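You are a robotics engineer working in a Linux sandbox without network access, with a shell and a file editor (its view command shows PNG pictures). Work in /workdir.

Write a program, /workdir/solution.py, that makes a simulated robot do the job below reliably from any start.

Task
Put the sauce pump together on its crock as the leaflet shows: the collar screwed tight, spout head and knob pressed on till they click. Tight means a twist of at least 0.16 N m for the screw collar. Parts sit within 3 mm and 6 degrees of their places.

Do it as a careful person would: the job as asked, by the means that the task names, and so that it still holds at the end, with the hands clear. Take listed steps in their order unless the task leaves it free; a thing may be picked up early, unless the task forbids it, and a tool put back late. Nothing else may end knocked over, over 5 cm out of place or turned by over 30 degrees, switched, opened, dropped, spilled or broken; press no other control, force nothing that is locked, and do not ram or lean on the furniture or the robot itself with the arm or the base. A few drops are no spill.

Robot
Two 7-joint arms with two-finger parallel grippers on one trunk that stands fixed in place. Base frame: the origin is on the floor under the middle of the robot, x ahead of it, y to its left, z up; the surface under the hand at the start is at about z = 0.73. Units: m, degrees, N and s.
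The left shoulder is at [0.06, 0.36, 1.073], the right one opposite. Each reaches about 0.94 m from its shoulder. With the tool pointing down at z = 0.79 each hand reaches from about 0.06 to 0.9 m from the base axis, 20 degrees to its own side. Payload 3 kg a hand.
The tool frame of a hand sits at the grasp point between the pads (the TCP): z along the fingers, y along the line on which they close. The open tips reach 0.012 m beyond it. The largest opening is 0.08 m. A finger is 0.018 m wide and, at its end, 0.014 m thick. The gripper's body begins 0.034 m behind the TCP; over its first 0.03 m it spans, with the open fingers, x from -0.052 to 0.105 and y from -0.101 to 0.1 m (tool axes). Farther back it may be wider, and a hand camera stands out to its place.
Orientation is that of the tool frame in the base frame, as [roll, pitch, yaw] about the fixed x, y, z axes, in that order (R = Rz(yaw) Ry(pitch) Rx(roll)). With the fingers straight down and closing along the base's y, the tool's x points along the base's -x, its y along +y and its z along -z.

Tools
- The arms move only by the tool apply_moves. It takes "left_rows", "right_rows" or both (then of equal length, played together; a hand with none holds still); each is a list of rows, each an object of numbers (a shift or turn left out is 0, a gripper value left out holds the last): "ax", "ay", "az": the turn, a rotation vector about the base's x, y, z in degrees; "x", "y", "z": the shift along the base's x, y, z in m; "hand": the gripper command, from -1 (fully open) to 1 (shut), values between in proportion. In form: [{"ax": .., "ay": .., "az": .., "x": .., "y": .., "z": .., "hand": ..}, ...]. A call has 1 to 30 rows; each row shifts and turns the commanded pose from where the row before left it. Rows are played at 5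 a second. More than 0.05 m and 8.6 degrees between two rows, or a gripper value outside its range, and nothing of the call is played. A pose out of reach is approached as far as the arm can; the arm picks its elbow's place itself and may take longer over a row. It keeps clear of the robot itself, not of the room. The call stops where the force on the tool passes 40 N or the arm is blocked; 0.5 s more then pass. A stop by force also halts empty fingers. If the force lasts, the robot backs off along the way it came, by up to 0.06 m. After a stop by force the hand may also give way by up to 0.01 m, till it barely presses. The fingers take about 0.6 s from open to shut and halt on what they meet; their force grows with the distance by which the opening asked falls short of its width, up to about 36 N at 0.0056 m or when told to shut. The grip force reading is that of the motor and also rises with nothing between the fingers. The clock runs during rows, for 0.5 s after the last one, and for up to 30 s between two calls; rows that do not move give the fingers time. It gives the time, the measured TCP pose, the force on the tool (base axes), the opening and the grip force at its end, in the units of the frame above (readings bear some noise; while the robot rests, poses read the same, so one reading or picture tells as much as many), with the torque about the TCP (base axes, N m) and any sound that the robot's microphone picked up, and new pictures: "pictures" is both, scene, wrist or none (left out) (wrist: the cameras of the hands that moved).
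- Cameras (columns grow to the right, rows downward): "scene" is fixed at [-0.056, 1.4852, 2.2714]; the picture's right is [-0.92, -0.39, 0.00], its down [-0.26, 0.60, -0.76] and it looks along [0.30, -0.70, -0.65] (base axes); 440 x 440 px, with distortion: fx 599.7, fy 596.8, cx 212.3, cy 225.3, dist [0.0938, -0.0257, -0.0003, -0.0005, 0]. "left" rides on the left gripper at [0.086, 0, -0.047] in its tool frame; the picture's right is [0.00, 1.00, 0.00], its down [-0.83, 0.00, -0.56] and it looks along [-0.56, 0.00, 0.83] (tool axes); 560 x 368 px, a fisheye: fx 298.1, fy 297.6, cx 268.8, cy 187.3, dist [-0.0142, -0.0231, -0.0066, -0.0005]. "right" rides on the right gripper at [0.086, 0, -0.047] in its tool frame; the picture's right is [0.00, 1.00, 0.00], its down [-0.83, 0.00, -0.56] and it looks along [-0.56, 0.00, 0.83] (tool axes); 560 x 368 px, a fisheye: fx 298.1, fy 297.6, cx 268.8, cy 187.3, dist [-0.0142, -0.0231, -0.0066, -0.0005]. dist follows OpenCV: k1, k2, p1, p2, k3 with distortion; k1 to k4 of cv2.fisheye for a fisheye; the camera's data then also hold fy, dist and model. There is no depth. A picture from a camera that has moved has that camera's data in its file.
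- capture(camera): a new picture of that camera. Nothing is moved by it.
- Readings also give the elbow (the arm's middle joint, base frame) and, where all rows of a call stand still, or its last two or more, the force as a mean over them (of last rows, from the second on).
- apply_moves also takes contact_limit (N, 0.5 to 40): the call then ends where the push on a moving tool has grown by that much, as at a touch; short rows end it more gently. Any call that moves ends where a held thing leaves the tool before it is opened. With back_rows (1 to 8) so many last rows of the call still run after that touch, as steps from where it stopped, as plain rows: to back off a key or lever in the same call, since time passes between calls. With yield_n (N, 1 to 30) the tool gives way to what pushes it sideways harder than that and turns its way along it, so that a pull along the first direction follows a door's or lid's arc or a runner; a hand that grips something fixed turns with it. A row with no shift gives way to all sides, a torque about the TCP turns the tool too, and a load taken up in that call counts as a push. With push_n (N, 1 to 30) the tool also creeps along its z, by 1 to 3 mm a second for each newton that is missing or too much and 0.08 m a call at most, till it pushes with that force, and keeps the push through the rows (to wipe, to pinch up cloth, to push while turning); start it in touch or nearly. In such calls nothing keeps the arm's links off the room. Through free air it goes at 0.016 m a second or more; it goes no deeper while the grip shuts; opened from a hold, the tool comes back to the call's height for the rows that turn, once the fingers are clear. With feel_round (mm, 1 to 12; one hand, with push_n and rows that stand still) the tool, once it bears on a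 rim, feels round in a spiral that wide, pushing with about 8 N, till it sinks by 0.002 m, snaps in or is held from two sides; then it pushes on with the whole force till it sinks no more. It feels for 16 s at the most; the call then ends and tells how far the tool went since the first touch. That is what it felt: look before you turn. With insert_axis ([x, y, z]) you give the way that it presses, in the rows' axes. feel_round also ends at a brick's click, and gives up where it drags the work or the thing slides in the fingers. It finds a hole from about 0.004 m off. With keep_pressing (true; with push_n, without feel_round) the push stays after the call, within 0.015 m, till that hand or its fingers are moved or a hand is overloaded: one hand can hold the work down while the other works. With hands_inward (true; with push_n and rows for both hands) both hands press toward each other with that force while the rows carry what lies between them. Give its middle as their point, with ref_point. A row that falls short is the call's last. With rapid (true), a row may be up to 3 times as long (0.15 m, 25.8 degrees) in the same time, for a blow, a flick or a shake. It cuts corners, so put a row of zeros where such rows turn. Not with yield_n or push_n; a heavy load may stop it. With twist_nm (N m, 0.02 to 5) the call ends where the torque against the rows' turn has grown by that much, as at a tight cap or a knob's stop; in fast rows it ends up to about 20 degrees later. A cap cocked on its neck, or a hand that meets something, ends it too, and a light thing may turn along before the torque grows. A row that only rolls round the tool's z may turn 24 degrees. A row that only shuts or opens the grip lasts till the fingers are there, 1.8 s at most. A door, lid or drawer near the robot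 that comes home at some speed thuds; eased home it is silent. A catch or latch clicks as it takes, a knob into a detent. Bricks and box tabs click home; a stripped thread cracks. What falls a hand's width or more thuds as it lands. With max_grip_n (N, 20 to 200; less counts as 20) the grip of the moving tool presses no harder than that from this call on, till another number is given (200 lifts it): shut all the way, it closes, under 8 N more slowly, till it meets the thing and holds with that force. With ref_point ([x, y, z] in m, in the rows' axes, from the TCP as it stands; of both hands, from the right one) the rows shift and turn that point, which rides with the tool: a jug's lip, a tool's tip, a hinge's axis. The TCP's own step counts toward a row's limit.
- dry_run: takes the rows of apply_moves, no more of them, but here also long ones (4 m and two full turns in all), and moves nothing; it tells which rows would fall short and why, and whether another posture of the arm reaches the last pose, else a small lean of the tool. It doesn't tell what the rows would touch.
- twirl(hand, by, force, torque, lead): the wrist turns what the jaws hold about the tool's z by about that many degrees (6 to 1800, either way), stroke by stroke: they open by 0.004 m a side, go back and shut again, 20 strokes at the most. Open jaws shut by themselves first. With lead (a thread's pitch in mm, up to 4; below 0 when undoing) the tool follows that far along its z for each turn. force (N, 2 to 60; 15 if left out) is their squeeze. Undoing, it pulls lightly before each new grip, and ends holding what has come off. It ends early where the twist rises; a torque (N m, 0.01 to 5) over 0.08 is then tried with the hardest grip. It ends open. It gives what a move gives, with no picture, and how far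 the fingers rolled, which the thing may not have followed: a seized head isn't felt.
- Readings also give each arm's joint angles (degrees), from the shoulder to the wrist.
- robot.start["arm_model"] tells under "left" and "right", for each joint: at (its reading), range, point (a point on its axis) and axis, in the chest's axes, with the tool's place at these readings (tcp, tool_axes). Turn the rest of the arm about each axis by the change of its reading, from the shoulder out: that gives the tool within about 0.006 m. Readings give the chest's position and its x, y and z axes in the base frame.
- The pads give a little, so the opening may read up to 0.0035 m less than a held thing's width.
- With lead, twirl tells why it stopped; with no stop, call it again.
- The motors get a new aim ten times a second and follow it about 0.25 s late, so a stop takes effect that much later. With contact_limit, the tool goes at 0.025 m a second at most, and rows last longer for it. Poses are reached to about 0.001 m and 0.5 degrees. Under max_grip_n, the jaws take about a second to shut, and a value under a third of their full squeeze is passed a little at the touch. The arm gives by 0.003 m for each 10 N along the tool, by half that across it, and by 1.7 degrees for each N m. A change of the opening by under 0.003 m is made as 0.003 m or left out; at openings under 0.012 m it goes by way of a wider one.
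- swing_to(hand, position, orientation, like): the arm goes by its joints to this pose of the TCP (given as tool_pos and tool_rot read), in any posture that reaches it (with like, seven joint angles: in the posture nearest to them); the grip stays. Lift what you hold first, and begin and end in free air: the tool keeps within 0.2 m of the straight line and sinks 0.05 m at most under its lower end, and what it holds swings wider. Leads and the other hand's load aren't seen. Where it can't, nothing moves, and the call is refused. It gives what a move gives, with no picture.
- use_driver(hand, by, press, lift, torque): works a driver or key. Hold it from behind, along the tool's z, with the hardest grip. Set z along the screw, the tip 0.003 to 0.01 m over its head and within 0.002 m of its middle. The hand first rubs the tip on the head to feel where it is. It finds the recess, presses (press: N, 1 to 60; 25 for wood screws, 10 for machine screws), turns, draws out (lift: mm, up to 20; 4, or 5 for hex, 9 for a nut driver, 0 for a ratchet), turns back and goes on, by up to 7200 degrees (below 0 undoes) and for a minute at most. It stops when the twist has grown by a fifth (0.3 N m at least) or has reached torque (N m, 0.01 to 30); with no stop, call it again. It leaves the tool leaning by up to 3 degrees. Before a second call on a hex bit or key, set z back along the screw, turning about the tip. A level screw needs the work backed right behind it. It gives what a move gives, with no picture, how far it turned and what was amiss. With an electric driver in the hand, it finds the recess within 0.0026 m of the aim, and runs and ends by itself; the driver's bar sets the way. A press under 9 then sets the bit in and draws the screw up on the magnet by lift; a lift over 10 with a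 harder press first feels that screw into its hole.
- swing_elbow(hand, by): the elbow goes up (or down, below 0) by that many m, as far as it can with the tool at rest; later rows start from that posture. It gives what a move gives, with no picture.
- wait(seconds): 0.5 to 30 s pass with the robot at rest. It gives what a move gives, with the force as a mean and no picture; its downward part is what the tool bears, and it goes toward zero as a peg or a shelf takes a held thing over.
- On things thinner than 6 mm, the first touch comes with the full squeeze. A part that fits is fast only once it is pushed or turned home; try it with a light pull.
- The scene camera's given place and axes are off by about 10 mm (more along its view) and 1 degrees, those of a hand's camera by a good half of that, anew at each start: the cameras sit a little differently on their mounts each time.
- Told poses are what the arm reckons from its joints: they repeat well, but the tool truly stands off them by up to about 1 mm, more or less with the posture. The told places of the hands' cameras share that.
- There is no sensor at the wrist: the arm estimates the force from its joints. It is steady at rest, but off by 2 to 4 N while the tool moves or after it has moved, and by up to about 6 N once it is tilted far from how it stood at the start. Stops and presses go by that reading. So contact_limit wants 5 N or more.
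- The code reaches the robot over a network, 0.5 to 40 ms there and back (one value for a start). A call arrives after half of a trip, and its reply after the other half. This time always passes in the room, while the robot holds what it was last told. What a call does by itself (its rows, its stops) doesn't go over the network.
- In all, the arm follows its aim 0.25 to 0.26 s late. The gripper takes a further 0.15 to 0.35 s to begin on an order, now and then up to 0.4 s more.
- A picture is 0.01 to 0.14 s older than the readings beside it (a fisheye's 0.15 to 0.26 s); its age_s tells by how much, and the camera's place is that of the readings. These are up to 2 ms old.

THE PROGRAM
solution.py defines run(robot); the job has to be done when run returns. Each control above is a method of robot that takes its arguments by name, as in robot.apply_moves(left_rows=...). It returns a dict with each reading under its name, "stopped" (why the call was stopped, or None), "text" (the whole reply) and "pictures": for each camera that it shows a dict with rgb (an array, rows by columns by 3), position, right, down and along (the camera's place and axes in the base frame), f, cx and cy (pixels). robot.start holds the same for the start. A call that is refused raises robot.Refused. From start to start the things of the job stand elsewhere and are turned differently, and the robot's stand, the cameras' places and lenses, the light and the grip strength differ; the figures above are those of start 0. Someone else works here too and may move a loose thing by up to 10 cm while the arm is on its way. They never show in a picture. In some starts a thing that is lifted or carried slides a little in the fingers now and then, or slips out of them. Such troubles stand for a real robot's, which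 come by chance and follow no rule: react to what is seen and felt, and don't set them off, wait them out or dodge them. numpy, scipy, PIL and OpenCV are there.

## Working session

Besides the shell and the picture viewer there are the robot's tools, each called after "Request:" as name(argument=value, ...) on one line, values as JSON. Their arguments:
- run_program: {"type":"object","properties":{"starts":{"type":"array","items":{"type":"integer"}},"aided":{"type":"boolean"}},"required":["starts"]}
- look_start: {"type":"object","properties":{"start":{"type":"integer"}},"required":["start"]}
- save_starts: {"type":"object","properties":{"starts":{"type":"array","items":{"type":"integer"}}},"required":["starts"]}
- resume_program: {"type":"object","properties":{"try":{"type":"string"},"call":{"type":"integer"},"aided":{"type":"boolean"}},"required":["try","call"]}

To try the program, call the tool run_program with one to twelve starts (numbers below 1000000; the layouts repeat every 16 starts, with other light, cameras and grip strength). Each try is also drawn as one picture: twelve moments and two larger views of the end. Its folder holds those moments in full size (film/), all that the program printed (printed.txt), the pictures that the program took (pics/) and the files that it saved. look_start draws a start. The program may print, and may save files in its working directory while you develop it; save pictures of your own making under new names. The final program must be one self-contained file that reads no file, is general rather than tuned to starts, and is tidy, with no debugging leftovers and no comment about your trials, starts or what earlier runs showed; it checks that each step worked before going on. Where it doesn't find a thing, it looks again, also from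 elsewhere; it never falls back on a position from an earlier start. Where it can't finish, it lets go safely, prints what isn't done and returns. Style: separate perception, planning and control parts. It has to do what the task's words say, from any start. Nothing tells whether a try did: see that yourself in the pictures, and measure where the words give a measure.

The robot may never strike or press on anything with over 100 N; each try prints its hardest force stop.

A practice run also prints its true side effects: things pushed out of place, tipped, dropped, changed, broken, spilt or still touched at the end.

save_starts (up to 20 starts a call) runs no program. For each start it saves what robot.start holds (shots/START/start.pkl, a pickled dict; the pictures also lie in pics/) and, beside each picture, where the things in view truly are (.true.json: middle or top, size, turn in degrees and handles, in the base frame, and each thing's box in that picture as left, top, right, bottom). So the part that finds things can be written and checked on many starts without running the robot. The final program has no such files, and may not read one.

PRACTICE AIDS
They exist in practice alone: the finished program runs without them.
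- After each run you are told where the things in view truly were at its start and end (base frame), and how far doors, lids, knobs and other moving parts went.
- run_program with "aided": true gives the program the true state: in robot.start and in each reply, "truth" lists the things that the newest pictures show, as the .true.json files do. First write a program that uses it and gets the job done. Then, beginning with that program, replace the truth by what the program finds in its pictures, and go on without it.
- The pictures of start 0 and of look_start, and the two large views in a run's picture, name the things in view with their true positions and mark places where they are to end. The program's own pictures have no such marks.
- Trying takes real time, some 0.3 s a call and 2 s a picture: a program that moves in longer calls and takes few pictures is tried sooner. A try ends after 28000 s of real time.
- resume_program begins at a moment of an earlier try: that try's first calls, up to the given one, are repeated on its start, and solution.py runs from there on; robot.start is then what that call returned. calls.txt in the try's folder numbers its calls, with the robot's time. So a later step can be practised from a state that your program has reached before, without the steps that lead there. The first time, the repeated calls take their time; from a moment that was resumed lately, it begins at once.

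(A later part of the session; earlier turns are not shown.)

```bash
cd /workdir; cat src/c_perc.py
```

```text
# ======================================================================================
# Perception
# ======================================================================================

PAD_MIDDLE = np.array([0.0, 0.0, 0.005])


def finger_boxes(opening):
    """The two fingers as boxes ((x0, x1), (y0, y1), (z0, z1)) in the tool frame."""
    half = opening / 2
    sizes = ((0.009, 0.015, -0.010, 0.012), (0.010, 0.022, -0.020, -0.010), (0.011, 0.027, -0.034, -0.020))
    return [((-x, x), (sign * half, sign * (half + thick)), (z0, z1))
            for sign in (-1, 1) for x, thick, z0, z1 in sizes]


@dataclass
class Mount:
    """How a wrist camera truly sits: shift and turn (radians) from its told place, in its own axes."""
    error: np.ndarray = field(default_factory=lambda: np.zeros(6))
    spread: np.ndarray = field(default_factory=lambda: np.array([0.005] * 3 + [0.015] * 3))
    table_hue: np.ndarray = None


class View:
    """One wrist picture, with its camera and the edge field that the shapes are matched against."""

    def __init__(self, picture, mount, tool_pos, tool_rot, opening, load=None):
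        self.mount, self.tool_pos, self.tool_rot, self.opening, self.load = mount, tool_pos, tool_rot, opening, load
        self.told_eye = np.array(picture["position"], float)
        self.told_axes = Rotation.from_matrix([picture[k] for k in ("right", "down", "along")]).as_matrix()
        self.focal = np.array([picture["f"], picture["fy"]], np.float32)
        self.centre = np.array([picture["cx"], picture["cy"]], np.float32)
        self.lens = [float(k) for k in picture["dist"]]
        self.rgb = cv2.GaussianBlur(np.asarray(picture["rgb"], np.float32), (0, 0), 0.8)
        self.tone, self.light = np.sqrt(self.rgb + 4), np.log(self.rgb.mean(2) + 8)
        red, green, blue = np.log(cv2.GaussianBlur(self.rgb, (0, 0), 0.8) + 8).transpose(2, 0, 1)
        self.hue = np.dstack([green - (red + blue) / 2, red - blue])
        gx, gy = (cv2.Scharr(self.tone, -1, *order) / 32 for order in ((1, 0), (0, 1)))
        xx, yy, xy = (cv2.GaussianBlur(p.sum(2), (0, 0), 0.6) for p in (gx * gx, gy * gy, gx * gy))
        self.faint = max(0.10, 2.5 * float(np.sqrt(np.percentile(xx + yy, 30))))
        self.directions = np.dstack([xx - yy, 2 * xy]) / (xx + yy + self.faint ** 2)[..., None]
        self.update()

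    def update(self):
        """Takes over the mount's present calibration."""
        self.eye = self.told_eye + self.mount.error[:3] @ self.told_axes
        self.axes = Rotation.from_rotvec(self.mount.error[3:]).as_matrix().T @ self.told_axes
        rows, columns = np.indices(self.rgb.shape[:2])
        usable = (np.hypot(columns - self.centre[0], rows - self.centre[1]) < 280) & (rows < 335)
        usable = np.pad(usable[2:-2, 2:-2], 2).astype(np.uint8)
        margin = 0.001 + self.mount.spread[:3].max()
        for box in finger_boxes(self.opening):
            corners = itertools.product(*[(min(side) - margin, max(side) + margin) for side in box])
            self.blank(usable, self.tool_pos + np.array(list(corners)) @ self.tool_rot.T)
        self.usable = usable * cv2.erode(self.clear_of([self.load] if self.load else []), np.ones((5, 5)))

    @cached_property
    def green(self):
        """A mask of the pixels that have the table's colour."""
        alike = (np.abs(self.hue - self.mount.table_hue) < [0.04, 0.08]).all(2)
        return (alike & (self.light > np.median(self.light) - 0.8)).astype(np.uint8)

    @cached_property
    def table_light(self):
        return np.median(self.light[self.green > 0] if self.green.any() else self.light)

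    def blank(self, mask, points):
        cv2.fillConvexPoly(mask, cv2.convexHull(np.round(self.project(points)).astype(np.int32)), 0)

    def clear_of(self, bodies):
        """A mask of the pixels that none of the bodies covers."""
        mask = np.ones(self.rgb.shape[:2], np.uint8)
        for start, end, radius in itertools.chain.from_iterable(body.cylinders() for body in bodies):
            self.blank(mask, np.vstack([ring(middle, radius, unit(end - start)) for middle in np.linspace(start, end, 4)]))
        return mask

    def project(self, points):
        q = (points - self.eye.astype(points.dtype)) @ self.axes.T.astype(points.dtype)
        r = np.hypot(q[..., 0], q[..., 1]) + 1e-9
        angle = np.minimum(np.arctan2(r, q[..., 2]), 1.3)
        a2, (k1, k2, k3, k4) = angle * angle, self.lens
        scale = angle * (1 + a2 * (k1 + a2 * (k2 + a2 * (k3 + a2 * k4)))) / r
        return q[..., :2] * scale[..., None] * self.focal + self.centre

    def rays(self, pixels):
        flat = cv2.fisheye.undistortPoints(((pixels - self.centre) / self.focal)[None], np.eye(3), np.array(self.lens))[0]
        return unit(np.insert(flat, 2, 1.0, axis=1)) @ self.axes

    def unmasked(self):
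        """The same view with the fingers and what they hold left in."""
        view = copy.copy(self)
        view.usable = np.pad(np.ones_like(self.usable)[2:-2, 2:-2], 2)
        return view

    def slopes(self, points, normals):
        """How many pixels each point moves along its normal for a metre along each of the base's axes."""
        pixels = self.project(points)
        return np.stack([((self.project(points + 1e-5 * e) - pixels) * normals).sum(1) / 1e-5 for e in np.eye(3)], 1)

    def edges_of(self, body, pixels_apart, round_only=False, hiders=()):
        """The body's visible edge points, with their pixels and their normals in the picture."""
        step = pixels_apart * np.linalg.norm(body.middle - self.eye) / self.focal[0]
        points, tangents = body.outline(self.eye, step, round_only)
        self._ids = body.shape._ids  # DEV
        for other in hiders:
            if other is not body:
                seen = ~other.hides(self.eye, points)
                points, tangents = points[seen], tangents[seen]
                self._ids = self._ids[seen]  # DEV
        pixels = self.project(points)
        along = unit(self.project(points + 1e-4 * tangents) - pixels)
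        return points, pixels, along[:, ::-1] * [1, -1]

    def field(self, covered=()):
        """Edge directions and a weight for each pixel, without those that the given bodies cover."""
        usable = self.usable * self.clear_of(covered)
        return np.dstack([self.directions, np.ones_like(usable)]) * usable[..., None]


def sample(image, pixels, mode=cv2.INTER_LINEAR):
    """The image's values at an array of pixels with two leading dimensions; zero outside."""
    return cv2.remap(image, np.ascontiguousarray(pixels, np.float32), None, mode)


def votes(body, views, fields, shifts, pixels_apart=3, round_only=False, hiders=()):
    """Per view and shift of the body: the edge points that the picture bears out, and those it can judge."""
    agreeing, judged = np.zeros((2, len(views), len(shifts)))
    for i, (view, edge_field) in enumerate(zip(views, fields)):
        points, _, normals = view.edges_of(body, pixels_apart, round_only, hiders)
        if len(points):
            seen = sample(edge_field, view.project((points + shifts[:, None]).astype(np.float32)))
            agreeing[i] = seen[..., 0] @ (normals[:, 0] ** 2 - normals[:, 1] ** 2)
            agreeing[i] += seen[..., 1] @ (2 * normals.prod(1))
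            judged[i] = 0.92 * seen[..., 2].sum(1) + 0.08 * len(points)
    return agreeing, judged


def match(body, views, fields=None, shifts=np.zeros((1, 3)), **options):
    """For each shift of the body, how well its edges agree with the pictures (0 to 1)."""
    agreeing, judged = votes(body, views, fields or [view.field() for view in views], shifts, **options)
    return agreeing.sum(0) / (judged.sum(0) + 1)


def scan(body, views, fields, area, slack=0.0, round_only=False, cell=0.003, tile=20):
    """Tries the body all over an area ((x0, x1), (y0, y1)); gives the best places with their scores."""
    body = body.shifted(-body.middle * [1, 1, 0])
    xs, ys = (np.arange(low, high, cell) for low, high in area)
    agreeing, judged = np.zeros((2, len(views), len(xs), len(ys)))
    for i, j in itertools.product(range(0, len(xs), tile), range(0, len(ys), tile)):
        grid = np.stack(np.meshgrid(xs[i:i + tile], ys[j:j + tile], 0.0, indexing="ij"), -1)[:, :, 0]
        middle = grid.mean((0, 1))
        counts = votes(body.shifted(middle), views, fields, grid.reshape(-1, 3) - middle, 6, round_only)
        for total, count in zip((agreeing, judged), counts):
            total[:, i:i + tile, j:j + tile] = count.reshape(len(views), *grid.shape[:2])
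    if slack:
        width = 1 + 2 * round(slack / cell)
        agreeing = ndimage.uniform_filter(ndimage.maximum_filter(agreeing, (1, width, width)), (1, width, width))
    score = agreeing.sum(0) / (judged.sum(0) + 1)
    peaks = np.argwhere(score == ndimage.maximum_filter(score, 7))
    peaks = sorted(peaks, key=lambda peak: -score[tuple(peak)])[:16]
    return [(score[i, j], body.shifted([xs[i], ys[j], 0.0])) for i, j in peaks]


def edge_offsets(view, body, reach, hiders):
    """Searches across the body's edges for the picture's; gives the points, normals and offsets found."""
    points, pixels, normals = view.edges_of(body, 3, hiders=hiders)
    if not len(points):
        return points, normals, np.zeros(0), 0
    steps = np.arange(-reach - 0.5, reach + 0.6, 0.25)
    lines = pixels[:, None] + steps[:, None] * normals[:, None]
    across, along = 0.6 * normals[:, None], 0.6 * normals[:, None, ::-1] * [1, -1]

    def change(offset):
        ahead, behind = (sample(view.tone, lines + s * offset, cv2.INTER_CUBIC) for s in (1, -1))
        return np.linalg.norm(ahead - behind, axis=2) / 1.2

    slope, skew = change(across), change(along)
    before, here, after = slope[:, :-2], slope[:, 1:-1], slope[:, 2:]
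    merit = (here >= before) * (here > after) * (here > view.faint) * (here > 1.5 * skew[:, 1:-1])
    merit = merit * np.sqrt(here) * np.exp(-0.7 * (steps[1:-1] / reach) ** 2)
    pick = (np.arange(len(points)), merit.argmax(1))
    bend = before[pick] - 2 * here[pick] + after[pick] - 1e-9
    offsets = steps[1:-1][pick[1]] + 0.125 * (before[pick] - after[pick]) / bend
    judged = sample(view.usable, lines, cv2.INTER_NEAREST).min(1) > 0
    found = judged & (merit[pick] > 0)
    view._ids = view._ids[found]  # DEV
    return points[found], normals[found], offsets[found], judged.sum()


def quality(body, views, hiders=()):
    """The share of the body's visible edges that lie sharply on edges of the pictures."""
    results = [edge_offsets(view, body, 2, hiders) for view in views]
    return sum(np.exp(-(r[2] / 1.1) ** 2).sum() for r in results) / (sum(r[3] for r in results) + 10)


def colouring(body, views, hiders=()):
    """How much redder and how much lighter than the table the body looks."""
    values = []
    for view in views:
        points = np.array([middle for middle, _, _ in body.beads()])
        points = points[~np.any([other.hides(view.eye, points) for other in hiders if other is not body]
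                                + [np.zeros(len(points), bool)], 0)]
        if len(points):
            pixels = view.project(points)[None]
            seen = sample(view.usable, pixels, cv2.INTER_NEAREST) > 0
            redder = sample(view.hue, pixels)[seen][:, 1] - view.mount.table_hue[1]
            values.extend(zip(redder, sample(view.light, pixels)[seen] - view.table_light))
    return np.median(values, 0) if values else np.zeros(2)


@dataclass
class Unknown:
    """A body to be fitted, with how far it may shift and turn (radians) along the given axes."""
    body: Body
    spread: np.ndarray
    axes: np.ndarray = field(default_factory=lambda: np.eye(3))
    pivot: np.ndarray = None


def resting(body, lift=0.0003):
    """A body that may slide and spin on its support."""
    spin = 0.3 if body.shape.spout or body.lies else 1e-4
    return Unknown(body, np.array([0.02, 0.02, lift, 1e-4, 1e-4, spin]))


def fit(unknowns, views, reaches, hiders=(), calibrate=False):
    """Moves the bodies, and on request the cameras' mounts, till the edges lie on the pictures'."""
    mounts = list({id(view.mount): view.mount for view in views}.values()) if calibrate else []
    spread = np.concatenate([u.spread for u in unknowns] + [m.spread for m in mounts])
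    hiders = [u.body for u in unknowns] + list(hiders)
    pivots = [u.body.pos.copy() if u.pivot is None else u.pivot.copy() for u in unknowns]
    moved = np.zeros(len(spread))
    for reach in reaches:
        blocks, offsets = [], []
        for view, (i, unknown) in itertools.product(views, enumerate(unknowns)):
            points, normals, found, _ = edge_offsets(view, unknown.body, reach, hiders)
            slope = view.slopes(points, normals)
            block = np.zeros((len(points), len(spread)))
            block[:, 6 * i:6 * i + 6] = np.hstack([slope @ unknown.axes,
                                                   np.cross(points - pivots[i], slope) @ unknown.axes])
            for j, mount in enumerate(mounts, len(unknowns)):
                if mount is view.mount:
                    block[:, 6 * j:6 * j + 6] = -np.hstack([slope @ view.axes.T,
                                                            np.cross(points - view.eye, slope) @ view.axes.T])
            blocks.append(block)
            offsets.append(found)
        jacobian, offsets = np.vstack(blocks), np.concatenate(offsets)
        step = np.zeros(len(spread))
        for _ in range(4):
            weight = 0.5 / (1 + ((offsets - jacobian @ step) / max(0.5, reach / 3)) ** 2)
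            information = (jacobian.T * weight) @ jacobian + np.diag(spread ** -2)
            step = np.linalg.solve(information, (jacobian.T * weight) @ offsets - moved / spread ** 2)
        moved += step
        for unknown, pivot, change in zip(unknowns, pivots, step.reshape(-1, 6)):
            shift, rotation = unknown.axes @ change[:3], Rotation.from_rotvec(unknown.axes @ change[3:]).as_matrix()
            after = unknown.body.turned(rotation, pivot).shifted(shift)
            unknown.body.pos, unknown.body.rot = after.pos, after.rot
            pivot += shift
        for mount, change in zip(mounts, step.reshape(-1, 6)[len(unknowns):]):
            mount.error = mount.error + change
        for view in views if calibrate else ():
            view.update()
    return np.sqrt(np.diag(np.linalg.inv(information))).reshape(-1, 6)


def table_grid(area, cell):
    return np.stack(np.meshgrid(*(np.arange(low, high, cell) for low, high in area), TABLE, indexing="ij"), -1)[:, :, 0]


def learn_table_hue(mount, views):
    """The table's colour as this camera sees it: the commonest in the middle of the work area."""
    grid, hues = table_grid(((0.5, 0.8), (-0.22, 0.22)), 0.006), []
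    for view in views:
        if view.mount is mount:
            pixels = view.project(grid)
            fair = (sample(view.usable, pixels, cv2.INTER_NEAREST) > 0) & (sample(view.rgb, pixels).max(2) < 248)
            hues.append(sample(view.hue, pixels)[fair])
    mount.table_hue = np.median(np.vstack(hues), 0)
```

```bash
cd /workdir; cat src/d_find.py
```

```text
WORK_AREA = ((0.42, 0.94), (-0.44, 0.44))
WIDE_AREA = ((0.34, 1.00), (-0.56, 0.56))
CONE = Shape("cone", tubes=((0.017, 0.020, 0.015, 0.027), (0.053, 0.055, 0.0, 0.001)))
PRESENT, CERTAIN = 0.40, 0.47


def off_colour(body, views, others):
    """How far the body's tint and shade in the pictures are from its shape's."""
    (low, high), (tint, shade) = body.shape.tint, colouring(body, views, others)
    return max(low - tint, tint - high, 0.0), abs(shade - body.shape.shade)


def likeness(body, views, others=()):
    """How much the pictures look like this body at this pose: about 0.3 where it isn't, 0.7 where it is."""
    edges = (match(body, views, hiders=others)[0] + quality(body, views, others)) / 2
    return edges - 1.5 * off_colour(body, views, others)[0]


def columns(bodies):
    """Upright columns (x, y, radius, top) that stand on the table and together cover the bodies."""
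    tops = {}
    for middle, radius, normal in itertools.chain.from_iterable(body.beads() for body in bodies):
        key = (round(middle[0], 3), round(middle[1], 3), radius)
        tops[key] = max(tops.get(key, 0.0), middle[2] + radius * np.hypot(*normal[:2]))
    return np.array([key + (top,) for key, top in tops.items()]).reshape(-1, 4)


def gap(points, solids):
    """How far each point is from the nearest of the columns; below zero inside."""
    aside = np.hypot(points[:, :1] - solids[:, 0], points[:, 1:2] - solids[:, 1]) - solids[:, 2]
    above = points[:, 2:] - solids[:, 3]
    outside = np.hypot(np.maximum(aside, 0.0), np.maximum(above, 0.0))
    return (outside + np.minimum(np.maximum(aside, above), 0.0)).min(1, initial=1.0)


def bare_table(views, bodies, grid):
    """Tells for each point of a grid whether bare table shows there in a fair share of the pictures."""
    bare, seen = np.zeros((2,) + grid.shape[:2])
    for view in views:
        pixels = view.project(grid)
        visible = sample(view.usable * view.clear_of(bodies), pixels, cv2.INTER_NEAREST) > 0
        visible &= unit(view.eye - grid)[..., 2] > 0.45
        bare += visible & (sample(view.green, pixels, cv2.INTER_NEAREST) > 0)
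        seen += visible
    return bare >= np.maximum(1, 0.4 * seen)


def oddness(body, views, others):
    """What speaks against a find on the table: a wrong colour, or no bare table round it."""
    around = ring(body.middle * [1, 1, 0] + TABLE * UP, body.shape.radius + 0.012, UP)
    bare = bare_table(views, others + [body], around[None]).mean()
    off_tint, off_shade = off_colour(body, views, others)
    ODD.append((round(bare, 2), round(off_shade, 2)))  # DEV
    return 1.5 * off_tint + max(off_shade - 0.3, 0.0) + max(0.4 - bare, 0.0)


def find_part(shape, views, others, area, lying=False):
    """The likeliest pose of a part that stands or lies on the table, with its likeness."""
    fields, solids = [view.field(others) for view in views], columns(others)
    peaks = [peak for degrees in (range(0, 180, 5) if lying else [0])
             for peak in scan(on_table(shape, UP, degrees, lying), views, fields, area, round_only=True)]
    peaks = [body for _, body in sorted(peaks, key=itemgetter(0), reverse=True)[:16]]
    found = [(0.0, None)]
    if lying and shape is SPRING:    # alike at both ends: the one nearer to the robot counts as its top
        peaks = [body.spun(180 * (body.axis[0] > 0)) for body in peaks]
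    elif lying:
        peaks += [body.spun(180) for body in peaks]
    for body in peaks:
        if shape.spout:
            body = max((body.spun(a) for a in range(0, 360, 5)),
                       key=lambda spun: match(spun, views, fields, pixels_apart=6)[0])
        if lying:
            body = body.shifted(best_shift(body, views, others, 0.015, 0.002))
        fit([resting(body)], views, (3, 2, 1.5), others)
        score = likeness(body, views, others)
        if shape is LID and measure_resting(Body(CONE, body.pos), views, others)[0] > score:
            continue
        if gap(body.middle[None], solids)[0] > 0.005:
            found.append((score - oddness(body, views, others), body))
            ODD[-1] += (round(score, 2), round(found[-1][0], 2), body.middle[:2].round(2))  # DEV
    trace("cands", shape.name, lying, [round(float(s), 2) for s, _ in sorted(found, key=lambda f: -f[0])[:3]])  # DEV
    return max(found, key=itemgetter(0))


def best_shift(body, views, hiders, radius, cell=0.0015):
    """The level shift within a radius that brings the body's edges best onto the pictures'."""
    steps = np.arange(-radius, radius + cell / 2, cell)
    shifts = np.array([[x, y, 0.0] for x in steps for y in steps])
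    score = match(body, views, None, shifts, pixels_apart=5, hiders=hiders)
    return shifts[np.argmax(score - 0.03 * np.linalg.norm(shifts, axis=1) / radius)]


def measure_resting(body, views, others):
    """A closer measurement of a part on the table that is about where it was, with its likeness."""
    body = body.shifted(best_shift(body, views, others, 0.009))
    fit([resting(body, 0.0005)], views, (4, 3, 2, 1.5), others)
    return likeness(body, views, others), body


def portrait(body, view):
    """The held part's edges just where this picture shows them, laid onto its surface."""
    view = view.unmasked()
    area = np.zeros_like(view.usable)
    cv2.fillConvexPoly(area, cv2.convexHull(np.round(view.project(body.surface())).astype(np.int32)), 1)
    grey = view.tone.mean(2)
    gx, gy = ((cv2.Scharr(grey, -1, *order) * 10).astype(np.int16) for order in ((1, 0), (0, 1)))
    ridges = cv2.Canny(gx, gy, 400 * view.faint, 600 * view.faint, L2gradient=True) > 0
    rows, columns = np.nonzero(ridges & (cv2.dilate(area, np.ones((7, 7))) * view.usable > 0))
    rows, columns = (index[::1 + len(index) // 900] for index in (rows, columns))
    rays = view.rays(np.stack([columns, rows], 1).astype(float))
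    steps = view.eye + np.arange(0.04, 0.23, 0.001)[:, None, None] * rays
    hits, near = body.contains(steps, 0.0006), (steps - view.tool_pos) @ view.tool_rot
    fingers = np.any([np.all((near > np.min(box, 1) - 0.0005) & (near < np.max(box, 1) + 0.0005), -1)
                      for box in finger_boxes(view.opening + 0.003)], 0)
    first = (hits | fingers).argmax(0), np.arange(len(rays))
    angle = np.arctan2(*view.directions[rows, columns].T[::-1]) / 2
    tangents = np.stack([-np.sin(angle), np.cos(angle)], 1) @ view.axes[:2]
    marks = body.local(steps[first][hits[first]]), (tangents @ body.rot)[hits[first]]
    points, normals, offsets, _ = edge_offsets(view, replace(body, shape=replace(body.shape, marks=marks)), 1, ())
    slopes = view.slopes(points, normals)
    points = points + slopes * (offsets / (slopes ** 2).sum(1))[:, None]
    return replace(body.shape, marks=(body.local(points), unit(np.cross(slopes, points - view.eye)) @ body.rot))


def measure_held(body, looks, view):
    """Measures a part between the fingers, which may have slid or swung there, with the share of edges found."""
    view = view.unmasked()
    pads, edge_field = view.tool_pos + view.tool_rot @ PAD_MIDDLE, [view.field()]
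    slides = np.array([[x, 0.0, z] for x in np.arange(-10, 11) for z in np.arange(-6, 21)]) / 1000
    tries = [(1.0, replace(body, shape=looks))]
    for swing in range(-30, 31, 2) if looks.tubes else [0]:
        swung = tries[0][1].turned(view.tool_rot @ turn("y", swing) @ view.tool_rot.T, pads)
        score = match(swung, [view], edge_field, slides @ view.tool_rot.T)
        score -= 5 * np.linalg.norm(slides, axis=1) + 0.003 * abs(swing)
        tries.append((score.max(), swung.shifted(view.tool_rot @ slides[score.argmax()])))
    results = []
    spread = [0.0005, 0.0002, 0.001, 0.002, 0.02, 0.03 if looks.spout else 1e-4]
    for _, found in sorted(tries, key=itemgetter(0), reverse=True)[:5]:
        found = found.shifted(0.0)
        fit([Unknown(found, np.array(spread), view.tool_rot, pads)], [view], (2, 1.5, 1.5))
        score = quality(found, [view])
        doubt = min(30 * np.linalg.norm(found.pos - body.pos), 0.08)
        results.append((score - doubt, score, replace(found, shape=body.shape)))
    return max(results, key=itemgetter(0))[1:]


def find_label(crock, views, hiders, half_width=47.5):
    """The heading of the crock's dark label, and how clearly its side edges were seen."""
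    angles = np.arange(0, 360, 0.5)
    normals = np.stack([np.cos(np.radians(angles)), np.sin(np.radians(angles)), 0 * angles], 1)
    heights = np.array([0.040, 0.044, 0.055, 0.072, 0.074, 0.026, 0.030, 0.084, 0.090])
    wall = crock.pos + (CROCK.radius + 0.0005) * normals + heights[:, None, None] * UP
    dark, steps, weights = np.zeros((3, len(angles)))
    for view in views:
        pixels = view.project(wall)
        seen = sample(view.usable, pixels, cv2.INTER_NEAREST) > 0
        for other in hiders:
            seen &= ~other.hides(view.eye, wall.reshape(-1, 3)).reshape(seen.shape)
        facing = (unit(view.eye - wall[2]) * normals).sum(1)
        weight = np.clip(facing - 0.15, 0.0, 0.3) / 0.3 * ndimage.minimum_filter1d(seen.all(0), 9, mode="wrap")
        light = sample(view.light, pixels)
        darkness = np.clip(light[5:].mean(0) - light[:5].mean(0), -0.2, 1.2)
        dark += weight * darkness
        steps += weight * 8 * ndimage.gaussian_filter1d(darkness, 3, order=1, mode="wrap")
        weights += weight
    half = int(2 * half_width)
    cover = ndimage.uniform_filter1d((dark - 0.3 * weights) / (weights + 0.2), 2 * half + 1, mode="wrap")
    steps = steps / np.maximum(weights, 1.0)
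    edges = np.roll(steps, half) - np.roll(steps, -half)
    near = np.abs(wrap(angles - angles[cover.argmax()])) < 15
    best = np.argmax(np.where(near, edges, -np.inf))
    return float(wrap(angles[best])), float(edges[best])


def bore_sign(shape, barrel, view):
    """How strongly a picture down the barrel shows the ball, as a light disc, or the spring, as a bright ring."""
    circle, signs = unit(ring(np.zeros(3), 0.04, UP)), []
    height, radii = (0.012, [0.006, 0.0095]) if shape is BALL else (0.084, [0.0101, 0.0115, 0.0129])
    for x, y in itertools.product(np.linspace(-0.0016, 0.0016, 9), repeat=2):
        light = sample(view.light, view.project(barrel.at(height) + [x, y, 0.0] + np.multiply.outer(radii, circle)))
        if shape is BALL:
            signs.append(0.3 * np.median(light[0] - light[1]))
        else:
            signs.append(np.clip(light[1] - np.maximum(light[0], light[2]), 0.0, 0.3).mean())
    return max(signs)


class Clutter:
    """Where the table isn't bare, apart from the pump's parts. Such things are taken to be low at
    their edges and to rise inward, like the leaflets."""
    AREA, CELL, EDGE_HEIGHT = ((0.30, 1.16), (-0.62, 0.62)), 0.004, 0.035

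    def __init__(self, views, bodies):
        grid = table_grid(self.AREA, self.CELL)
        free = np.all([bare_table(views, bodies, grid + lift * UP) for lift in (0.0, 0.025)], 0)
        free = ndimage.binary_opening(free, iterations=2)
        free |= (gap(grid.reshape(-1, 3), columns(bodies)) < 0.016).reshape(free.shape)
        free |= ~ndimage.binary_opening(~free)
        self.room = ndimage.distance_transform_edt(free) * self.CELL
        free |= (np.cumsum(free, 0) == 0) & free.any(0)
        self.edge = (ndimage.distance_transform_edt(free) - ndimage.distance_transform_edt(~free)) * self.CELL

    def lookup(self, values, points):
        cells = (points[:, :2] - [low for low, _ in self.AREA]) / self.CELL
        return ndimage.map_coordinates(values, cells.T, order=1, mode="nearest")

    def nearness(self, points):
        """How far the low points keep from the things, and how deep any point may lie in them."""
        edge, height = self.lookup(self.edge, points), points[:, 2] - TABLE
        depth = np.minimum(self.EDGE_HEIGHT - 1.5 * edge, 0.28) - height
        return edge[height < self.EDGE_HEIGHT].min(initial=1.0), depth[edge < 0].max(initial=0.0)


class Scene:
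    """What is known of the table: the pump so far (crock first), the loose parts and the clutter."""

    def __init__(self):
        self.pump, self.loose, self.clutter = [], {}, None
        self.label, self.calibrated = 0.0, False

    def bodies(self, without=None):
        return [body for body in self.pump + list(self.loose.values()) if body.shape is not without]

    def fitted(self, shape):
        return next(body for body in self.pump if body.shape is shape)

    def has(self, shape):
        return any(body.shape is shape for body in self.pump)

    def whole_pump(self):
        """The round parts of the pump so far as one body."""
        crock = self.pump[0]
        tubes = [(inner, outer, bottom + body.pos[2] - crock.pos[2], top + body.pos[2] - crock.pos[2])
                 for body in self.pump for inner, outer, bottom, top in body.shape.tubes]
        return Body(Shape("pump", tubes=tuple(tubes), tint=(-1.0, 1.0)), crock.pos)

    def calibrate(self, views, bodies, reaches):
        fit([resting(body) for body in bodies], views, reaches, calibrate=True)

    def first_calibration(self, views):
        """Finds the two most distinct parts with the cameras as told, and corrects the mounts by them."""
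        mounts, landmarks = {id(view.mount): view.mount for view in views}.values(), []
        for mount in mounts:
            mount.error, mount.spread = Mount().error, Mount().spread
        for view in views:
            view.update()
        for shape in (CROCK, COLLAR):
            fields = [view.field(landmarks) for view in views]
            landmarks.append(scan(Body(shape, TABLE * UP), views, fields, WORK_AREA, slack=0.009)[0][1])
        self.calibrate(views, landmarks, (12, 10, 8, 6, 4, 3, 2))
        self.pump = landmarks[:1]
        for mount in mounts:
            mount.spread = np.array([0.001] * 3 + [0.004] * 3)
            learn_table_hue(mount, views)
        for view in views:
            view.update()

    def take_stock(self, views, shapes, area, handled=None):
        """Finds the pump and the given loose parts anew in pictures of the whole table; tells if it found all."""
        self.loose = {}
        if not self.calibrated:
            self.first_calibration(views)
        pump_found = self.find_pump(views) > PRESENT
        for shape in (shape for shape in SHAPES if shape in shapes):
            score, body = find_part(shape, views, self.bodies(), area)
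            if shape.fallen and self.calibrated and (score < CERTAIN or shape is handled):
                fallen = find_part(shape, views, self.bodies(), area, lying=True)
                score, body = fallen if fallen[0] > score else (score, body)
            if score > PRESENT:
                self.loose[shape] = body
                if not self.calibrated:
                    self.calibrate(views, self.bodies(), (4, 3, 2, 1.5))
        self.clutter = Clutter(views, self.bodies())
        self.label = find_label(self.pump[0], views, self.loose.values())[0]
        complete = pump_found and len(self.loose) == len(shapes)
        self.calibrated |= complete
        return complete

    def find_pump(self, views):
        """Searches the work area for the pump and measures it; tells its likeness."""
        whole = self.whole_pump()
        _, found = scan(whole, views, [view.field() for view in views], WORK_AREA)[0]
        self.pump = [body.shifted(found.pos - whole.pos) for body in self.pump]
        return self.measure_pump(views)

    def measure_pump(self, views):
        """Measures the pump, which is about where it was, each part from the one below; tells its likeness."""
        hiders, whole = list(self.loose.values()), self.whole_pump()
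        whole = whole.shifted(best_shift(whole, views, hiders, 0.009))
        fit([resting(whole, 0.0005)], views, (4, 3), hiders)
        score = likeness(whole, views, hiders)
        if score > PRESENT:
            self.pump = [body.shifted((whole.pos - body.pos) * [1, 1, 0]) for body in self.pump]
            for i, body in enumerate(self.pump):
                shift = self.off_centre(body, views, hiders + self.pump[:i] + self.pump[i + 1:])
                self.pump[i:] = [upper.shifted(shift) for upper in self.pump[i:]]
        return score

    @staticmethod
    def off_centre(body, views, hiders):
        """How far a part of the pump sits off the middle, within its play; also measures a spout's heading."""
        found = body.shifted(best_shift(body, views, hiders, body.shape.play, body.shape.play / 3))
        spread = [0.0005, 0.0005, 0.0002, 1e-4, 1e-4, 0.1 if body.shape.spout else 1e-4]
        fit([Unknown(found, np.array(spread))], views, (3, 2, 1.5) if body.shape.spout else (1.5, 1.5), hiders)
        shift, body.rot = (found.pos - body.pos) * [1, 1, 0], found.rot
        return unit(shift) * min(np.linalg.norm(shift), body.shape.play)

    def measure_height(self, views):
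        """Measures how high the pump's newest part sits, taking it to be centred; also tells its likeness."""
        body, others = self.pump[-1], self.bodies(without=self.pump[-1].shape)
        lifts = np.arange(-0.012, 0.0121, 0.0005)[:, None] * UP
        score = match(body, views, None, lifts, hiders=others) - 5 * np.abs(lifts[:, 2])
        found = body.shifted(lifts[score.argmax()])
        fit([Unknown(found, np.array([0.0005, 0.0005, 0.003, 1e-4, 1e-4, 1e-4]))], views, (2, 1.5), others)
        return found.pos[2], likeness(found, views, others)

    def measure_spout(self, views):
        """Measures the heading of the spout on the pump."""
        head, others, fields = self.fitted(HEAD), self.bodies(without=HEAD), [view.field() for view in views]
        found = max((head.spun(degrees) for degrees in range(0, 360, 3)),
                    key=lambda spun: match(spun, views, fields, pixels_apart=5, hiders=others)[0])
        fit([Unknown(found, np.array([0.0005, 0.0005, 0.0005, 1e-4, 1e-4, 0.1]))], views, (3, 2, 1.5), others)
        head.rot = found.rot
        return head.heading

    def note_fitted(self, body, views, leeway):
        """Adds a part to the pump if the pictures show it there, at about its height; tells whether they do."""
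        before, self.pump = self.pump, self.pump + [body]
        if self.measure_pump(views) > PRESENT:
            if body.shape.spout:
                self.measure_spout(views)
            height, score = self.measure_height(views)
            compare(f"  seated {score:.2f} dz {(height - body.pos[2]) * 1000:.1f}", self.pump[-1])  # DEV
            if score > CERTAIN and abs(height - body.pos[2]) < leeway:
                return True
        self.pump = before
        return False
```

```bash
cd /workdir; cat src/e_plan.py
```

```text
# ======================================================================================
# Planning
# ======================================================================================

@dataclass(frozen=True)
class Step:
    """One step of the leaflet. Heights are those of the part's underside over the crock's."""
    shape: Shape
    guide: Shape    # the fitted part that it goes into or onto
    way: str        # "set", "drop", "screw" or "snap"
    entry: float    # where it comes level with the guide's top
    touch: float    # where it first bears on the pump; for a drop, the height of the finger tips
    seat: float     # where it ends
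    width: float    # its width between the fingers
    tips: float     # how far over its underside the finger tips take it
    waist: float = None     # how far from its underside the fingers take it when it has fallen over
    aside: float = 0.0      # how far from its axis the fingers take it


STEPS = (
    Step(LID, CROCK, "set", entry=0.105, touch=0.098, seat=0.098, width=0.040, tips=0.012),
    Step(BARREL, LID, "set", entry=0.126, touch=0.016, seat=0.016, width=0.032, tips=0.116, waist=0.091),
    Step(BALL, BARREL, "drop", entry=0.143, touch=0.145, seat=0.019, width=0.018, tips=0.002),
    Step(SPRING, BARREL, "drop", entry=0.143, touch=0.145, seat=0.040, width=0.025, tips=0.043, waist=0.045),
    Step(PLUNGER, BARREL, "set", entry=0.143, touch=0.100, seat=0.100, width=0.012, tips=0.056, waist=0.065),
    Step(COLLAR, PLUNGER, "screw", entry=0.188, touch=0.121, seat=0.112, width=0.050, tips=0.023),
    Step(HEAD, PLUNGER, "snap", entry=0.188, touch=0.181, seat=0.176, width=0.034, tips=0.005),
    Step(KNOB, HEAD, "snap", entry=0.211, touch=0.203, seat=0.202, width=0.040, tips=0.003),
)
PIN_GRIP = replace(STEPS[-2], width=0.009, tips=0.0275)    # the spout head by its pin, to move it only
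WALL_GRIP = Step(CROCK, None, "set", entry=0.0, touch=0.0, seat=0.0, width=0.007, tips=0.087, aside=0.05)
LAST_LOW_STEP = STEPS[4]    # after it the pump is tall enough to hinder the hand
THREAD_PITCH, CROCK_SHIFT = 0.003, 0.036

SIDES = {"left": 1, "right": -1}
DOWN = np.diag([-1.0, 1.0, -1.0])
CAMERA = np.array([0.086, 0.0, -0.047])
FULL_OPENING, GRASP_SLACK, PALM_BEHIND = 0.08, 0.014, 0.034
WRIST_BACK, WRIST_ASIDE, UPPER_ARM, FOREARM, ARM_RADIUS = 0.207, 0.088, 0.327, 0.392, 0.056
ROLL_RANGE = (-192.0, 102.0)
TILTS = (0, 5, -5, 10, -10, 15, -13, -16, 20, 25, 30, 40)
RAISING_TILTS, STEEPEST = (40, 35, 45), 58    # a fallen part is taken at a slant and set up at the opposite one
HAND_BOXES = (((-0.021, 0.021), (-0.102, 0.102), (-0.070, -0.034)),     # body
              ((-0.026, 0.026), (-0.102, 0.102), (-0.112, -0.070)),
              ((-0.032, 0.032), (-0.090, 0.090), (-0.160, -0.112)),     # flange
              ((0.070, 0.112), (-0.016, 0.016), (-0.083, -0.034)),      # camera
              ((0.030, 0.070), (-0.008, 0.008), (-0.110, -0.060)),
              ((-0.055, -0.021), (-0.018, 0.018), (-0.112, -0.040)))    # cable


@dataclass(frozen=True)
class Pose:
    """A tool pose with a level closing axis. Yaw isn't wrapped; a tilt over zero raises the camera."""
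    pos: np.ndarray
    yaw: float = 0.0
    tilt: float = 0.0

    @property
    def rot(self):
        return turn("ZY", [self.yaw, self.tilt]) @ DOWN

    def shifted(self, shift):
        return replace(self, pos=self.pos + shift)

    def at_height(self, z):
        return self.shifted((z - self.pos[2]) * UP)

    def toward(self, goal, step=0.04):
        """Evenly spaced poses up to a goal, each within a row of the last."""
        shift, yaw, tilt = goal.pos - self.pos, goal.yaw - self.yaw, goal.tilt - self.tilt
        count = int(max(np.linalg.norm(shift) / step, np.hypot(yaw, tilt) / 7.5)) + 1
        return [Pose(self.pos + share * shift, self.yaw + share * yaw, self.tilt + share * tilt)
                for share in np.arange(1, count + 1) / count]

    def carrying(self, held):
        """Where a body is that has the given pose in the tool frame."""
        return Body(held.shape, self.pos + self.rot @ held.pos, self.rot @ held.rot)


def in_tool(body, pos, rot):
    return Body(body.shape, (body.pos - pos) @ rot, rot.T @ body.rot)


def box_points(boxes, spacing):
    """Points on the faces of boxes."""
    points = []
    for box in boxes:
        sides = [np.linspace(a, b, 2 + int(abs(b - a) / spacing)) for a, b in box]
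        grid = np.stack(np.meshgrid(*sides, indexing="ij"), -1)
        outer = np.ones(grid.shape[:3], bool)
        outer[1:-1, 1:-1, 1:-1] = False
        points.append(grid[outer])
    return np.concatenate(points)


PALM, OPEN_FINGERS = box_points(HAND_BOXES, 0.011), box_points(finger_boxes(FULL_OPENING), 1.0)


def shoulder(side):
    return np.array([0.06, 0.36 * SIDES[side], 1.073])


def wrist_roll(side, pose):
    """About the angle that the arm's last joint has at this pose."""
    return SIDES[side] * (pose.yaw - heading(pose.pos - WRIST_BACK * pose.rot[:, 2] - shoulder(side)))


def yaw_for_roll(side, pos, roll):
    return heading(pos - shoulder(side)) + SIDES[side] * roll


def wrist_centre(side, pose):
    axis = pose.rot[:, 2]
    wrist = pose.pos - WRIST_BACK * axis
    back = shoulder(side) - wrist
    return wrist + WRIST_ASIDE * unit(back - axis * np.dot(back, axis))


def spare_reach(side, pose):
    return UPPER_ARM + FOREARM - np.linalg.norm(wrist_centre(side, pose) - shoulder(side))


def arm_balls(side, pose):
    """Middles of the balls that cover the wrist and the forearm, which bulges toward the other arm."""
    wrist = wrist_centre(side, pose)
    span = min(np.linalg.norm(wrist - shoulder(side)), UPPER_ARM + FOREARM)
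    along = unit(wrist - shoulder(side))
    left = unit(np.cross(UP, along))
    ahead = (span ** 2 + UPPER_ARM ** 2 - FOREARM ** 2) / (2 * span)
    elbow = shoulder(side) + ahead * along + np.sqrt(max(UPPER_ARM ** 2 - ahead ** 2, 0.0)) * np.cross(along, left)
    bulge = -0.085 * SIDES[side] * left
    corners = [pose.pos - 0.14 * pose.rot[:, 2], pose.pos - WRIST_BACK * pose.rot[:, 2], wrist, wrist + bulge,
               (wrist + elbow + bulge) / 2, elbow]
    return np.vstack([np.linspace(a, b, 6) for a, b in zip(corners, corners[1:])])


def tip_drop(tilt):
    """How far the finger tips reach below the middle of the pads."""
    return 0.007 * np.cos(np.radians(tilt)) + 0.009 * abs(np.sin(np.radians(tilt)))


def grasp_pose(step, body, yaw, tilt):
    """The tool pose that takes a part. One that lies sets the yaw, give or take half turns."""
    if body.lies:
        pose = Pose(body.at(step.waist), yaw + wrap(2 * (body.heading - yaw)) / 2, tilt)
        pose = pose.at_height(max(pose.pos[2], TABLE + 0.0015 + tip_drop(tilt)))
    else:
        pose = Pose(body.at(step.tips + tip_drop(tilt)), yaw, tilt)
    return pose.shifted(pose.rot @ ([0.0, step.aside, 0.0] - PAD_MIDDLE))


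def headroom(body, grasp):
    """How far over a grasp the tool is when the finger tips are level with the part's top."""
    return body.top - grasp.pos[2] + PAD_MIDDLE[2] + tip_drop(grasp.tilt)


def upright_tilt(held):
    """The tilt of the tool that brings a held part upright."""
    axis = DOWN @ held.axis
    return float(-np.degrees(np.arctan2(axis[0], axis[2])))


def holding_pose(held, goal, yaw):
    """The tool pose with this yaw that holds a part at a goal's place and lean."""
    upright = upright_tilt(held)
    pose = Pose(goal.pos, yaw, upright - np.copysign(goal.lean, upright))
    return pose.shifted(-pose.rot @ held.pos)


def release_height(step, held):
    """How high over the crock's underside the held part's is when it is let go or first bears."""
    if step.way != "drop":
        return step.touch
    pose = Pose(held.pos, 0.0, upright_tilt(held))
    return step.touch + (pose.rot @ (held.pos - PAD_MIDDLE))[2] + tip_drop(pose.tilt)


@dataclass
class Transfer:
    """How to take a part and where to bring it: onto the pump, or to a better spot on the table."""
    grip: Step
    side: str
    grasp: Pose
    place: Pose
    cost: float
    spot: Body = None


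def cheapest(transfers):
    return min(filter(None, transfers), key=lambda transfer: transfer.cost, default=None)


class Planner:
    """Chooses arms and tool poses by a cost that counts tilt, narrow gaps and a stretched arm."""
    AWKWARD, ASKEW = 60, 15

    def __init__(self, scene):
        self.scene = scene
        self.shunned = []   # (side, pose, extra cost) of poses that turned out badly

    # ---- reach and room

    def travel_height(self, pose, held=None):
        """The height at which the tool and what it holds pass over everything."""
        tallest = max([TABLE + BARREL.height] + [body.top for body in self.scene.bodies()])
        points = [PALM, OPEN_FINGERS] + ([held.surface()] if held else [])
        return tallest + 0.025 - (np.vstack(points) @ pose.rot[2]).min()

    def over(self, pose, held=None):
        return pose.at_height(max(pose.pos[2], self.travel_height(pose, held)))

    def route(self, side, start, goal, held):
        """Poses on the way between two, clear over everything and drawn in where the arm would be too short."""
        poses = [self.over(pose, held) for pose in start.toward(goal, 0.036)[:-1]]
        inward = [unit((shoulder(side) - pose.pos) * [1, 1, 0]) for pose in poses]
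        return [pose.shifted(1.2 * max(0.01 - spare_reach(side, pose), 0.0) * way) for pose, way in zip(poses, inward)]

    def strain(self, side, pose, height):
        """The cost of reaching a pose and the place over it at the given height."""
        spare = min(spare_reach(side, pose), spare_reach(side, pose.at_height(height)))
        roll = wrist_roll(side, pose)
        if (spare < 0.005 or not ROLL_RANGE[0] <= roll <= ROLL_RANGE[1] or abs(pose.tilt) > STEEPEST
                or SIDES[side] * pose.pos[1] < -0.25):
            return np.inf
        shun = sum(cost for arm, bad, cost in self.shunned if arm == side and abs(pose.tilt - bad.tilt) < 4
                   and abs(pose.yaw - bad.yaw) < 12 and np.hypot(*(pose.pos - bad.pos)[:2]) < 0.02)
        return 25000 * max(0.035 - spare, 0.0) ** 2 + 0.02 * abs(roll + 30) + shun

    def crowding(self, side, pose, grip, solids, part):
        """The cost of the hand's and the arm's nearness to the solids, the table, the clutter and the part."""
        def fingers(opening, spacing):
            return pose.pos + box_points(finger_boxes(opening), spacing) @ pose.rot.T

        palm, own = pose.pos + PALM @ pose.rot.T, columns([] if part.lies else [part])
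        hand = np.vstack([palm, fingers(grip.width + GRASP_SLACK, 0.005)])
        near = solids[np.hypot(*(solids[:, :2] - pose.pos[:2]).T) < solids[:, 2] + 0.2]
        room = min(gap(hand, near).min(), gap(arm_balls(side, pose), solids).min() - ARM_RADIUS,
                   palm[:, 2].min() - TABLE, gap(palm, own).min() + 0.005)
        if part.shape.spout and grip is not PIN_GRIP:
            jaws = np.vstack([fingers(grip.width - 0.002, 0.003), fingers(grip.width + GRASP_SLACK, 0.003)])
            room = min(room, 2 * gap(jaws, own[np.hypot(*(own[:, :2] - part.pos[:2]).T) > 0.01]).min())
        if room < 0.003:
            return np.inf
        edge, depth = self.scene.clutter.nearness(hand)
        return 2e5 * max(0.016 - room, 0.0) ** 2 + min(2e5 * max(0.012 - edge, 0.0) ** 2, 100) + 1000 * depth

    # ---- grasping and placing

    def grasps(self, grip, body, favoured, tilts=TILTS):
        """Ways to take a part that are in reach and clear, as (cost, side, pose), tilt by tilt."""
        solids = columns(self.scene.bodies(without=body.shape))
        for tilt in tilts:
            height, found = self.travel_height(Pose(body.pos, 0.0, tilt)) + grip.tips, []
            for side, roll in itertools.product(SIDES, np.arange(ROLL_RANGE[0] + 2, ROLL_RANGE[1], 140 if body.lies else 3)):
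                pose = grasp_pose(grip, body, yaw_for_roll(side, body.pos, roll), tilt)
                cost = self.strain(side, pose, height)
                if np.isfinite(cost):
                    cost += self.crowding(side, pose, grip, solids, body) + abs(tilt - tilts[0]) + 4 * (side != favoured)
                    found.append((cost, side, pose))
            yield sorted((grasp for grasp in found if np.isfinite(grasp[0])), key=itemgetter(0))

    def placing(self, side, grip, held, goal, askew=np.inf):
        """The best pose to hold a part at a goal, with its cost; missing the goal's heading costs as given."""
        solids = columns(self.scene.bodies(without=held.shape))
        solids = solids[(np.hypot(*(solids[:, :2] - goal.pos[:2]).T) > 0.006) | (solids[:, 2] > goal.shape.radius + 0.02)]
        yaws = [(yaw_for_roll(side, goal.pos, roll), 0.0) for roll in np.arange(ROLL_RANGE[0] + 10, ROLL_RANGE[1], 15)]
        if held.shape.spout or goal.lies:
            aligned = wrap(goal.heading - holding_pose(held, goal, 0.0).carrying(held).heading)
            yaws = [(aligned + turns, 0.0) for turns in (-360, 0, 360)] + [(yaw, askew) for yaw, _ in yaws]
        poses = [(holding_pose(held, goal, yaw), extra) for yaw, extra in yaws]
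        height, best = self.travel_height(poses[0][0], held), (np.inf, None)
        for cost, pose in sorted(((self.strain(side, pose, height) + extra, pose) for pose, extra in poses), key=itemgetter(0)):
            if cost < best[0]:
                best = min(best, (cost + self.crowding(side, pose, grip, solids, pose.carrying(held)), pose), key=itemgetter(0))
        return best

    def fitting_goal(self, step, held):
        """Where on the pump the held part is to be let go or to bear."""
        pos = self.scene.fitted(step.guide).pos * [1, 1, 0] + (TABLE + release_height(step, held)) * UP
        return Body(step.shape, pos, turn("z", self.scene.label))

    def fitting(self, side, step, held):
        """The best pose to hold a part on the pump, with its cost. A spout can be turned afterwards."""
        return self.placing(side, step, held, self.fitting_goal(step, held), self.ASKEW)

    def direct(self, step, body, favoured):
        """The best way to bring a part onto the pump in one grasp, or None."""
        if body.lies and step.touch + step.waist < step.entry + 0.015:
            return None
        best, placings, tilts = None, {}, RAISING_TILTS if body.lies else TILTS
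        for tilt, grasps in zip(tilts, self.grasps(step, body, favoured, tilts)):
            for cost, side, pose in grasps:
                if best and cost >= best.cost:
                    break
                key = (side, pose.tilt, pose.yaw if step.shape.spout or body.lies else 0)
                if key not in placings:
                    placings[key] = self.fitting(side, step, in_tool(body, pose.pos, pose.rot))
                more, place = placings[key]
                best = cheapest([best, place and Transfer(step, side, pose, place, cost + more)])
            if best and best.cost <= abs(tilt - tilts[0]) + 5:
                break
        return best

    def free_spots(self, shape, lying=False):
        """Roomy places on the table near the middle of the work area, the best first."""
        spots, solids = table_grid(((0.50, 0.76), (-0.24, 0.25)), 0.02).reshape(-1, 3), columns(self.scene.bodies(without=shape))
        room = np.minimum(gap(spots, solids), self.scene.clutter.lookup(self.scene.clutter.room, spots))
        merit = np.minimum(room, 0.11) - 0.15 * np.hypot(spots[:, 0] - 0.6, spots[:, 1])
        for i in np.argsort(-merit)[:32:2]:
            for degrees in (180, 150, -150, 120, -120, 90, -90) if lying else range(0, 360, 45) if shape.spout else [0]:
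                spot = on_table(shape, spots[i], degrees, lying)
                foot = spot.surface()
                if min(gap(foot, solids).min(), self.scene.clutter.lookup(self.scene.clutter.room, foot).min()) > 0.025:
                    yield spot

    def setting_aside(self, side, grip, held):
        """A free spot for the held part and the pose that puts it there, or None."""
        for lying in (False, True) if held.shape.fallen else [False]:
            options = [(*self.placing(side, grip, held, spot), spot) for spot in itertools.islice(self.free_spots(held.shape, lying), 16)]
            _, place, spot = min(options, key=itemgetter(0), default=(np.inf, None, None))
            if place:
                return spot, place
        return None

    def foresee(self, step):
        """A planner for the scene as it will be at a later step."""
        later = copy.copy(self)
        scene = later.scene = copy.copy(self.scene)
        scene.pump, scene.loose = list(scene.pump), dict(scene.loose)
        for earlier in STEPS[:STEPS.index(step)]:
            if scene.loose.pop(earlier.shape, None):
                scene.pump.append(Body(earlier.shape, scene.pump[0].pos + earlier.seat * UP, turn("z", scene.label)))
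        return later

    def by_way_of_table(self, step, favoured, lying=False):
        """The best way to move a part now to a spot from where it can go on in its turn, or None."""
        body, later, best = self.scene.loose[step.shape], self.foresee(step), None
        tilts, grips = RAISING_TILTS if body.lies and not lying else TILTS, [step, PIN_GRIP] if step.shape.spout else [step]
        if lying:
            grips = [replace(step, waist=waist) for waist in np.linspace(step.waist, 0.024, 3)]
        grasps = [(cost + 15 * (grip is PIN_GRIP), grip, side, pose) for grip in grips
                  for found in self.grasps(grip, body, favoured, tilts) for cost, side, pose in found[:3]
                  if lying or abs(upright_tilt(in_tool(body, pose.pos, pose.rot))) <= STEEPEST]
        grasps = sorted(grasps, key=itemgetter(0))[:6]
        for spot in itertools.islice(self.free_spots(step.shape, lying), 48 if lying else 12) if grasps else ():
            later.scene.loose[step.shape] = spot
            onward = later.direct(step, spot, favoured) or lying and later.by_way_of_table(step, favoured)
            for cost, grip, side, pose in grasps if onward else ():
                more, place = self.placing(side, grip, in_tool(body, pose.pos, pose.rot), spot)
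                best = cheapest([best, place and Transfer(grip, side, pose, place, cost + more + onward.cost + 15, spot)])
            if best and best.cost < grasps[0][0] + self.AWKWARD * (1.0 if lying else 0.65):
                break
        return best

    def transfer(self, step, favoured, relay=True):
        """The way to get a part onto the pump in its turn: directly, or first to a better spot. None if there is none."""
        body = self.scene.loose[step.shape]
        best = self.foresee(step).direct(step, body, favoured)
        for lying in (False, True) if body.lies else [False]:
            if not best or relay and best.cost > self.AWKWARD:
                best = cheapest([best, self.by_way_of_table(step, favoured, lying)])
        return best

    # ---- making room

    def hardship(self, step):
        """What a step is going to cost at best. The late parts can be moved before the plunger goes in."""
        if step.way == "screw" and not self.foresee(STEPS[-1]).screwing():
            return np.inf
        best = self.foresee(min(step, LAST_LOW_STEP, key=STEPS.index)).transfer(step, None)
        best = best or self.foresee(step).transfer(step, None)
        return best.cost if best else np.inf

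    def making_room(self):
        """If the crock stands too much in the way or too far off: the arm, grasp and small shift that help most."""
        costs = {step: self.hardship(step) for step in STEPS}
        crock, best, bound = self.scene.pump[0], None, max(costs.values()) - self.AWKWARD
        trace("hardship", [round(c) if np.isfinite(c) else c for c in costs.values()])  # DEV
        if bound < self.AWKWARD:
            return None
        grasps = sorted(itertools.chain.from_iterable(self.grasps(WALL_GRIP, crock, None, TILTS[:6])), key=itemgetter(0))
        solids, clutter = columns(self.scene.loose.values()), self.scene.clutter
        for shift in (CROCK_SHIFT * turn("z", degrees)[:, 0] for degrees in (180, 150, 210, 120, 240, 90, 270, 60, 300)):
            later, wall = self.foresee(STEPS[0]), crock.shifted(shift).surface()
            later.scene.pump = [crock.shifted(shift)]
            way = next(((side, pose, shift) for _, side, pose in grasps if np.isfinite(
                self.strain(side, pose.shifted(shift), self.travel_height(pose))
                + self.crowding(side, pose.shifted(shift), WALL_GRIP, solids, crock.shifted(shift)))), None)
            if way and min(gap(wall, solids).min(), clutter.lookup(clutter.room, wall).min()) > 0.008:
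                under = list(itertools.takewhile(lambda cost: cost < bound, map(later.hardship, sorted(costs, key=costs.get)[::-1])))
                if len(under) == len(STEPS):
                    best, bound = way, max(under) - 10
                    if bound < self.AWKWARD:
                        break
        trace("room", best, bound)  # DEV
        return best

    # ---- working on the pump

    def turning(self, step, twist, favoured):
        """A grasp on the pump's top part, as (side, pose, twist), with as much of the twist as the wrist allows."""
        body = self.scene.fitted(step.shape)
        for share in (1.0, 0.5, 0.25):
            for _, side, pose in itertools.chain.from_iterable(self.grasps(step, body, favoured)):
                on_the_way = pose.toward(grasp_pose(step, body, pose.yaw + share * twist, pose.tilt))
                if all(np.isfinite(self.strain(side, later, self.travel_height(pose))) for later in on_the_way):
                    return side, pose, share * twist
        return None

    def screwing(self):
        """The arm that best reaches the collar from straight above, or None."""
        collar = self.scene.fitted(COLLAR)
        poses = {side: Pose(collar.at(0.04), yaw_for_roll(side, collar.pos, -30)) for side in SIDES}
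        costs = {side: self.strain(side, pose, self.travel_height(pose)) for side, pose in poses.items()}
        side = min(costs, key=costs.get)
        return side if np.isfinite(costs[side]) else None

    def looking(self, point, azimuths, sides, distance, tilts):
        """The arm and pose to look at a point from about one of the given azimuths and a distance, or None."""
        options, heights = [], {tilt: self.travel_height(Pose(point, 0.0, tilt)) for tilt in tilts}
        for side, azimuth, swerve, tilt, nearer in itertools.product(
                sides, azimuths, (0, 20, -20, 45, -45, 90, -90, 135, -135), tilts, (0.0, min(distance, 0.04))):
            yaw = yaw_for_roll(side, point, -45)
            pose = Pose(point, yaw + wrap(azimuth + swerve - 180 - yaw), tilt)
            pose = pose.shifted(-pose.rot @ CAMERA - (distance - nearer) * turn("z", pose.yaw)[:, 0])
            pose = pose.at_height(max(heights[tilt], point[2] + 0.04))
            cost = self.strain(side, pose, pose.pos[2]) + abs(swerve) / 2 + abs(tilt) + 200 * nearer
            if np.isfinite(cost):
                depth = self.scene.clutter.nearness(pose.pos + PALM @ pose.rot.T)[1]
                options.append((cost + 1000 * depth + 12 * (side != sides[0]), side, pose))
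        return min(options, key=itemgetter(0))[1:] if options else None
```

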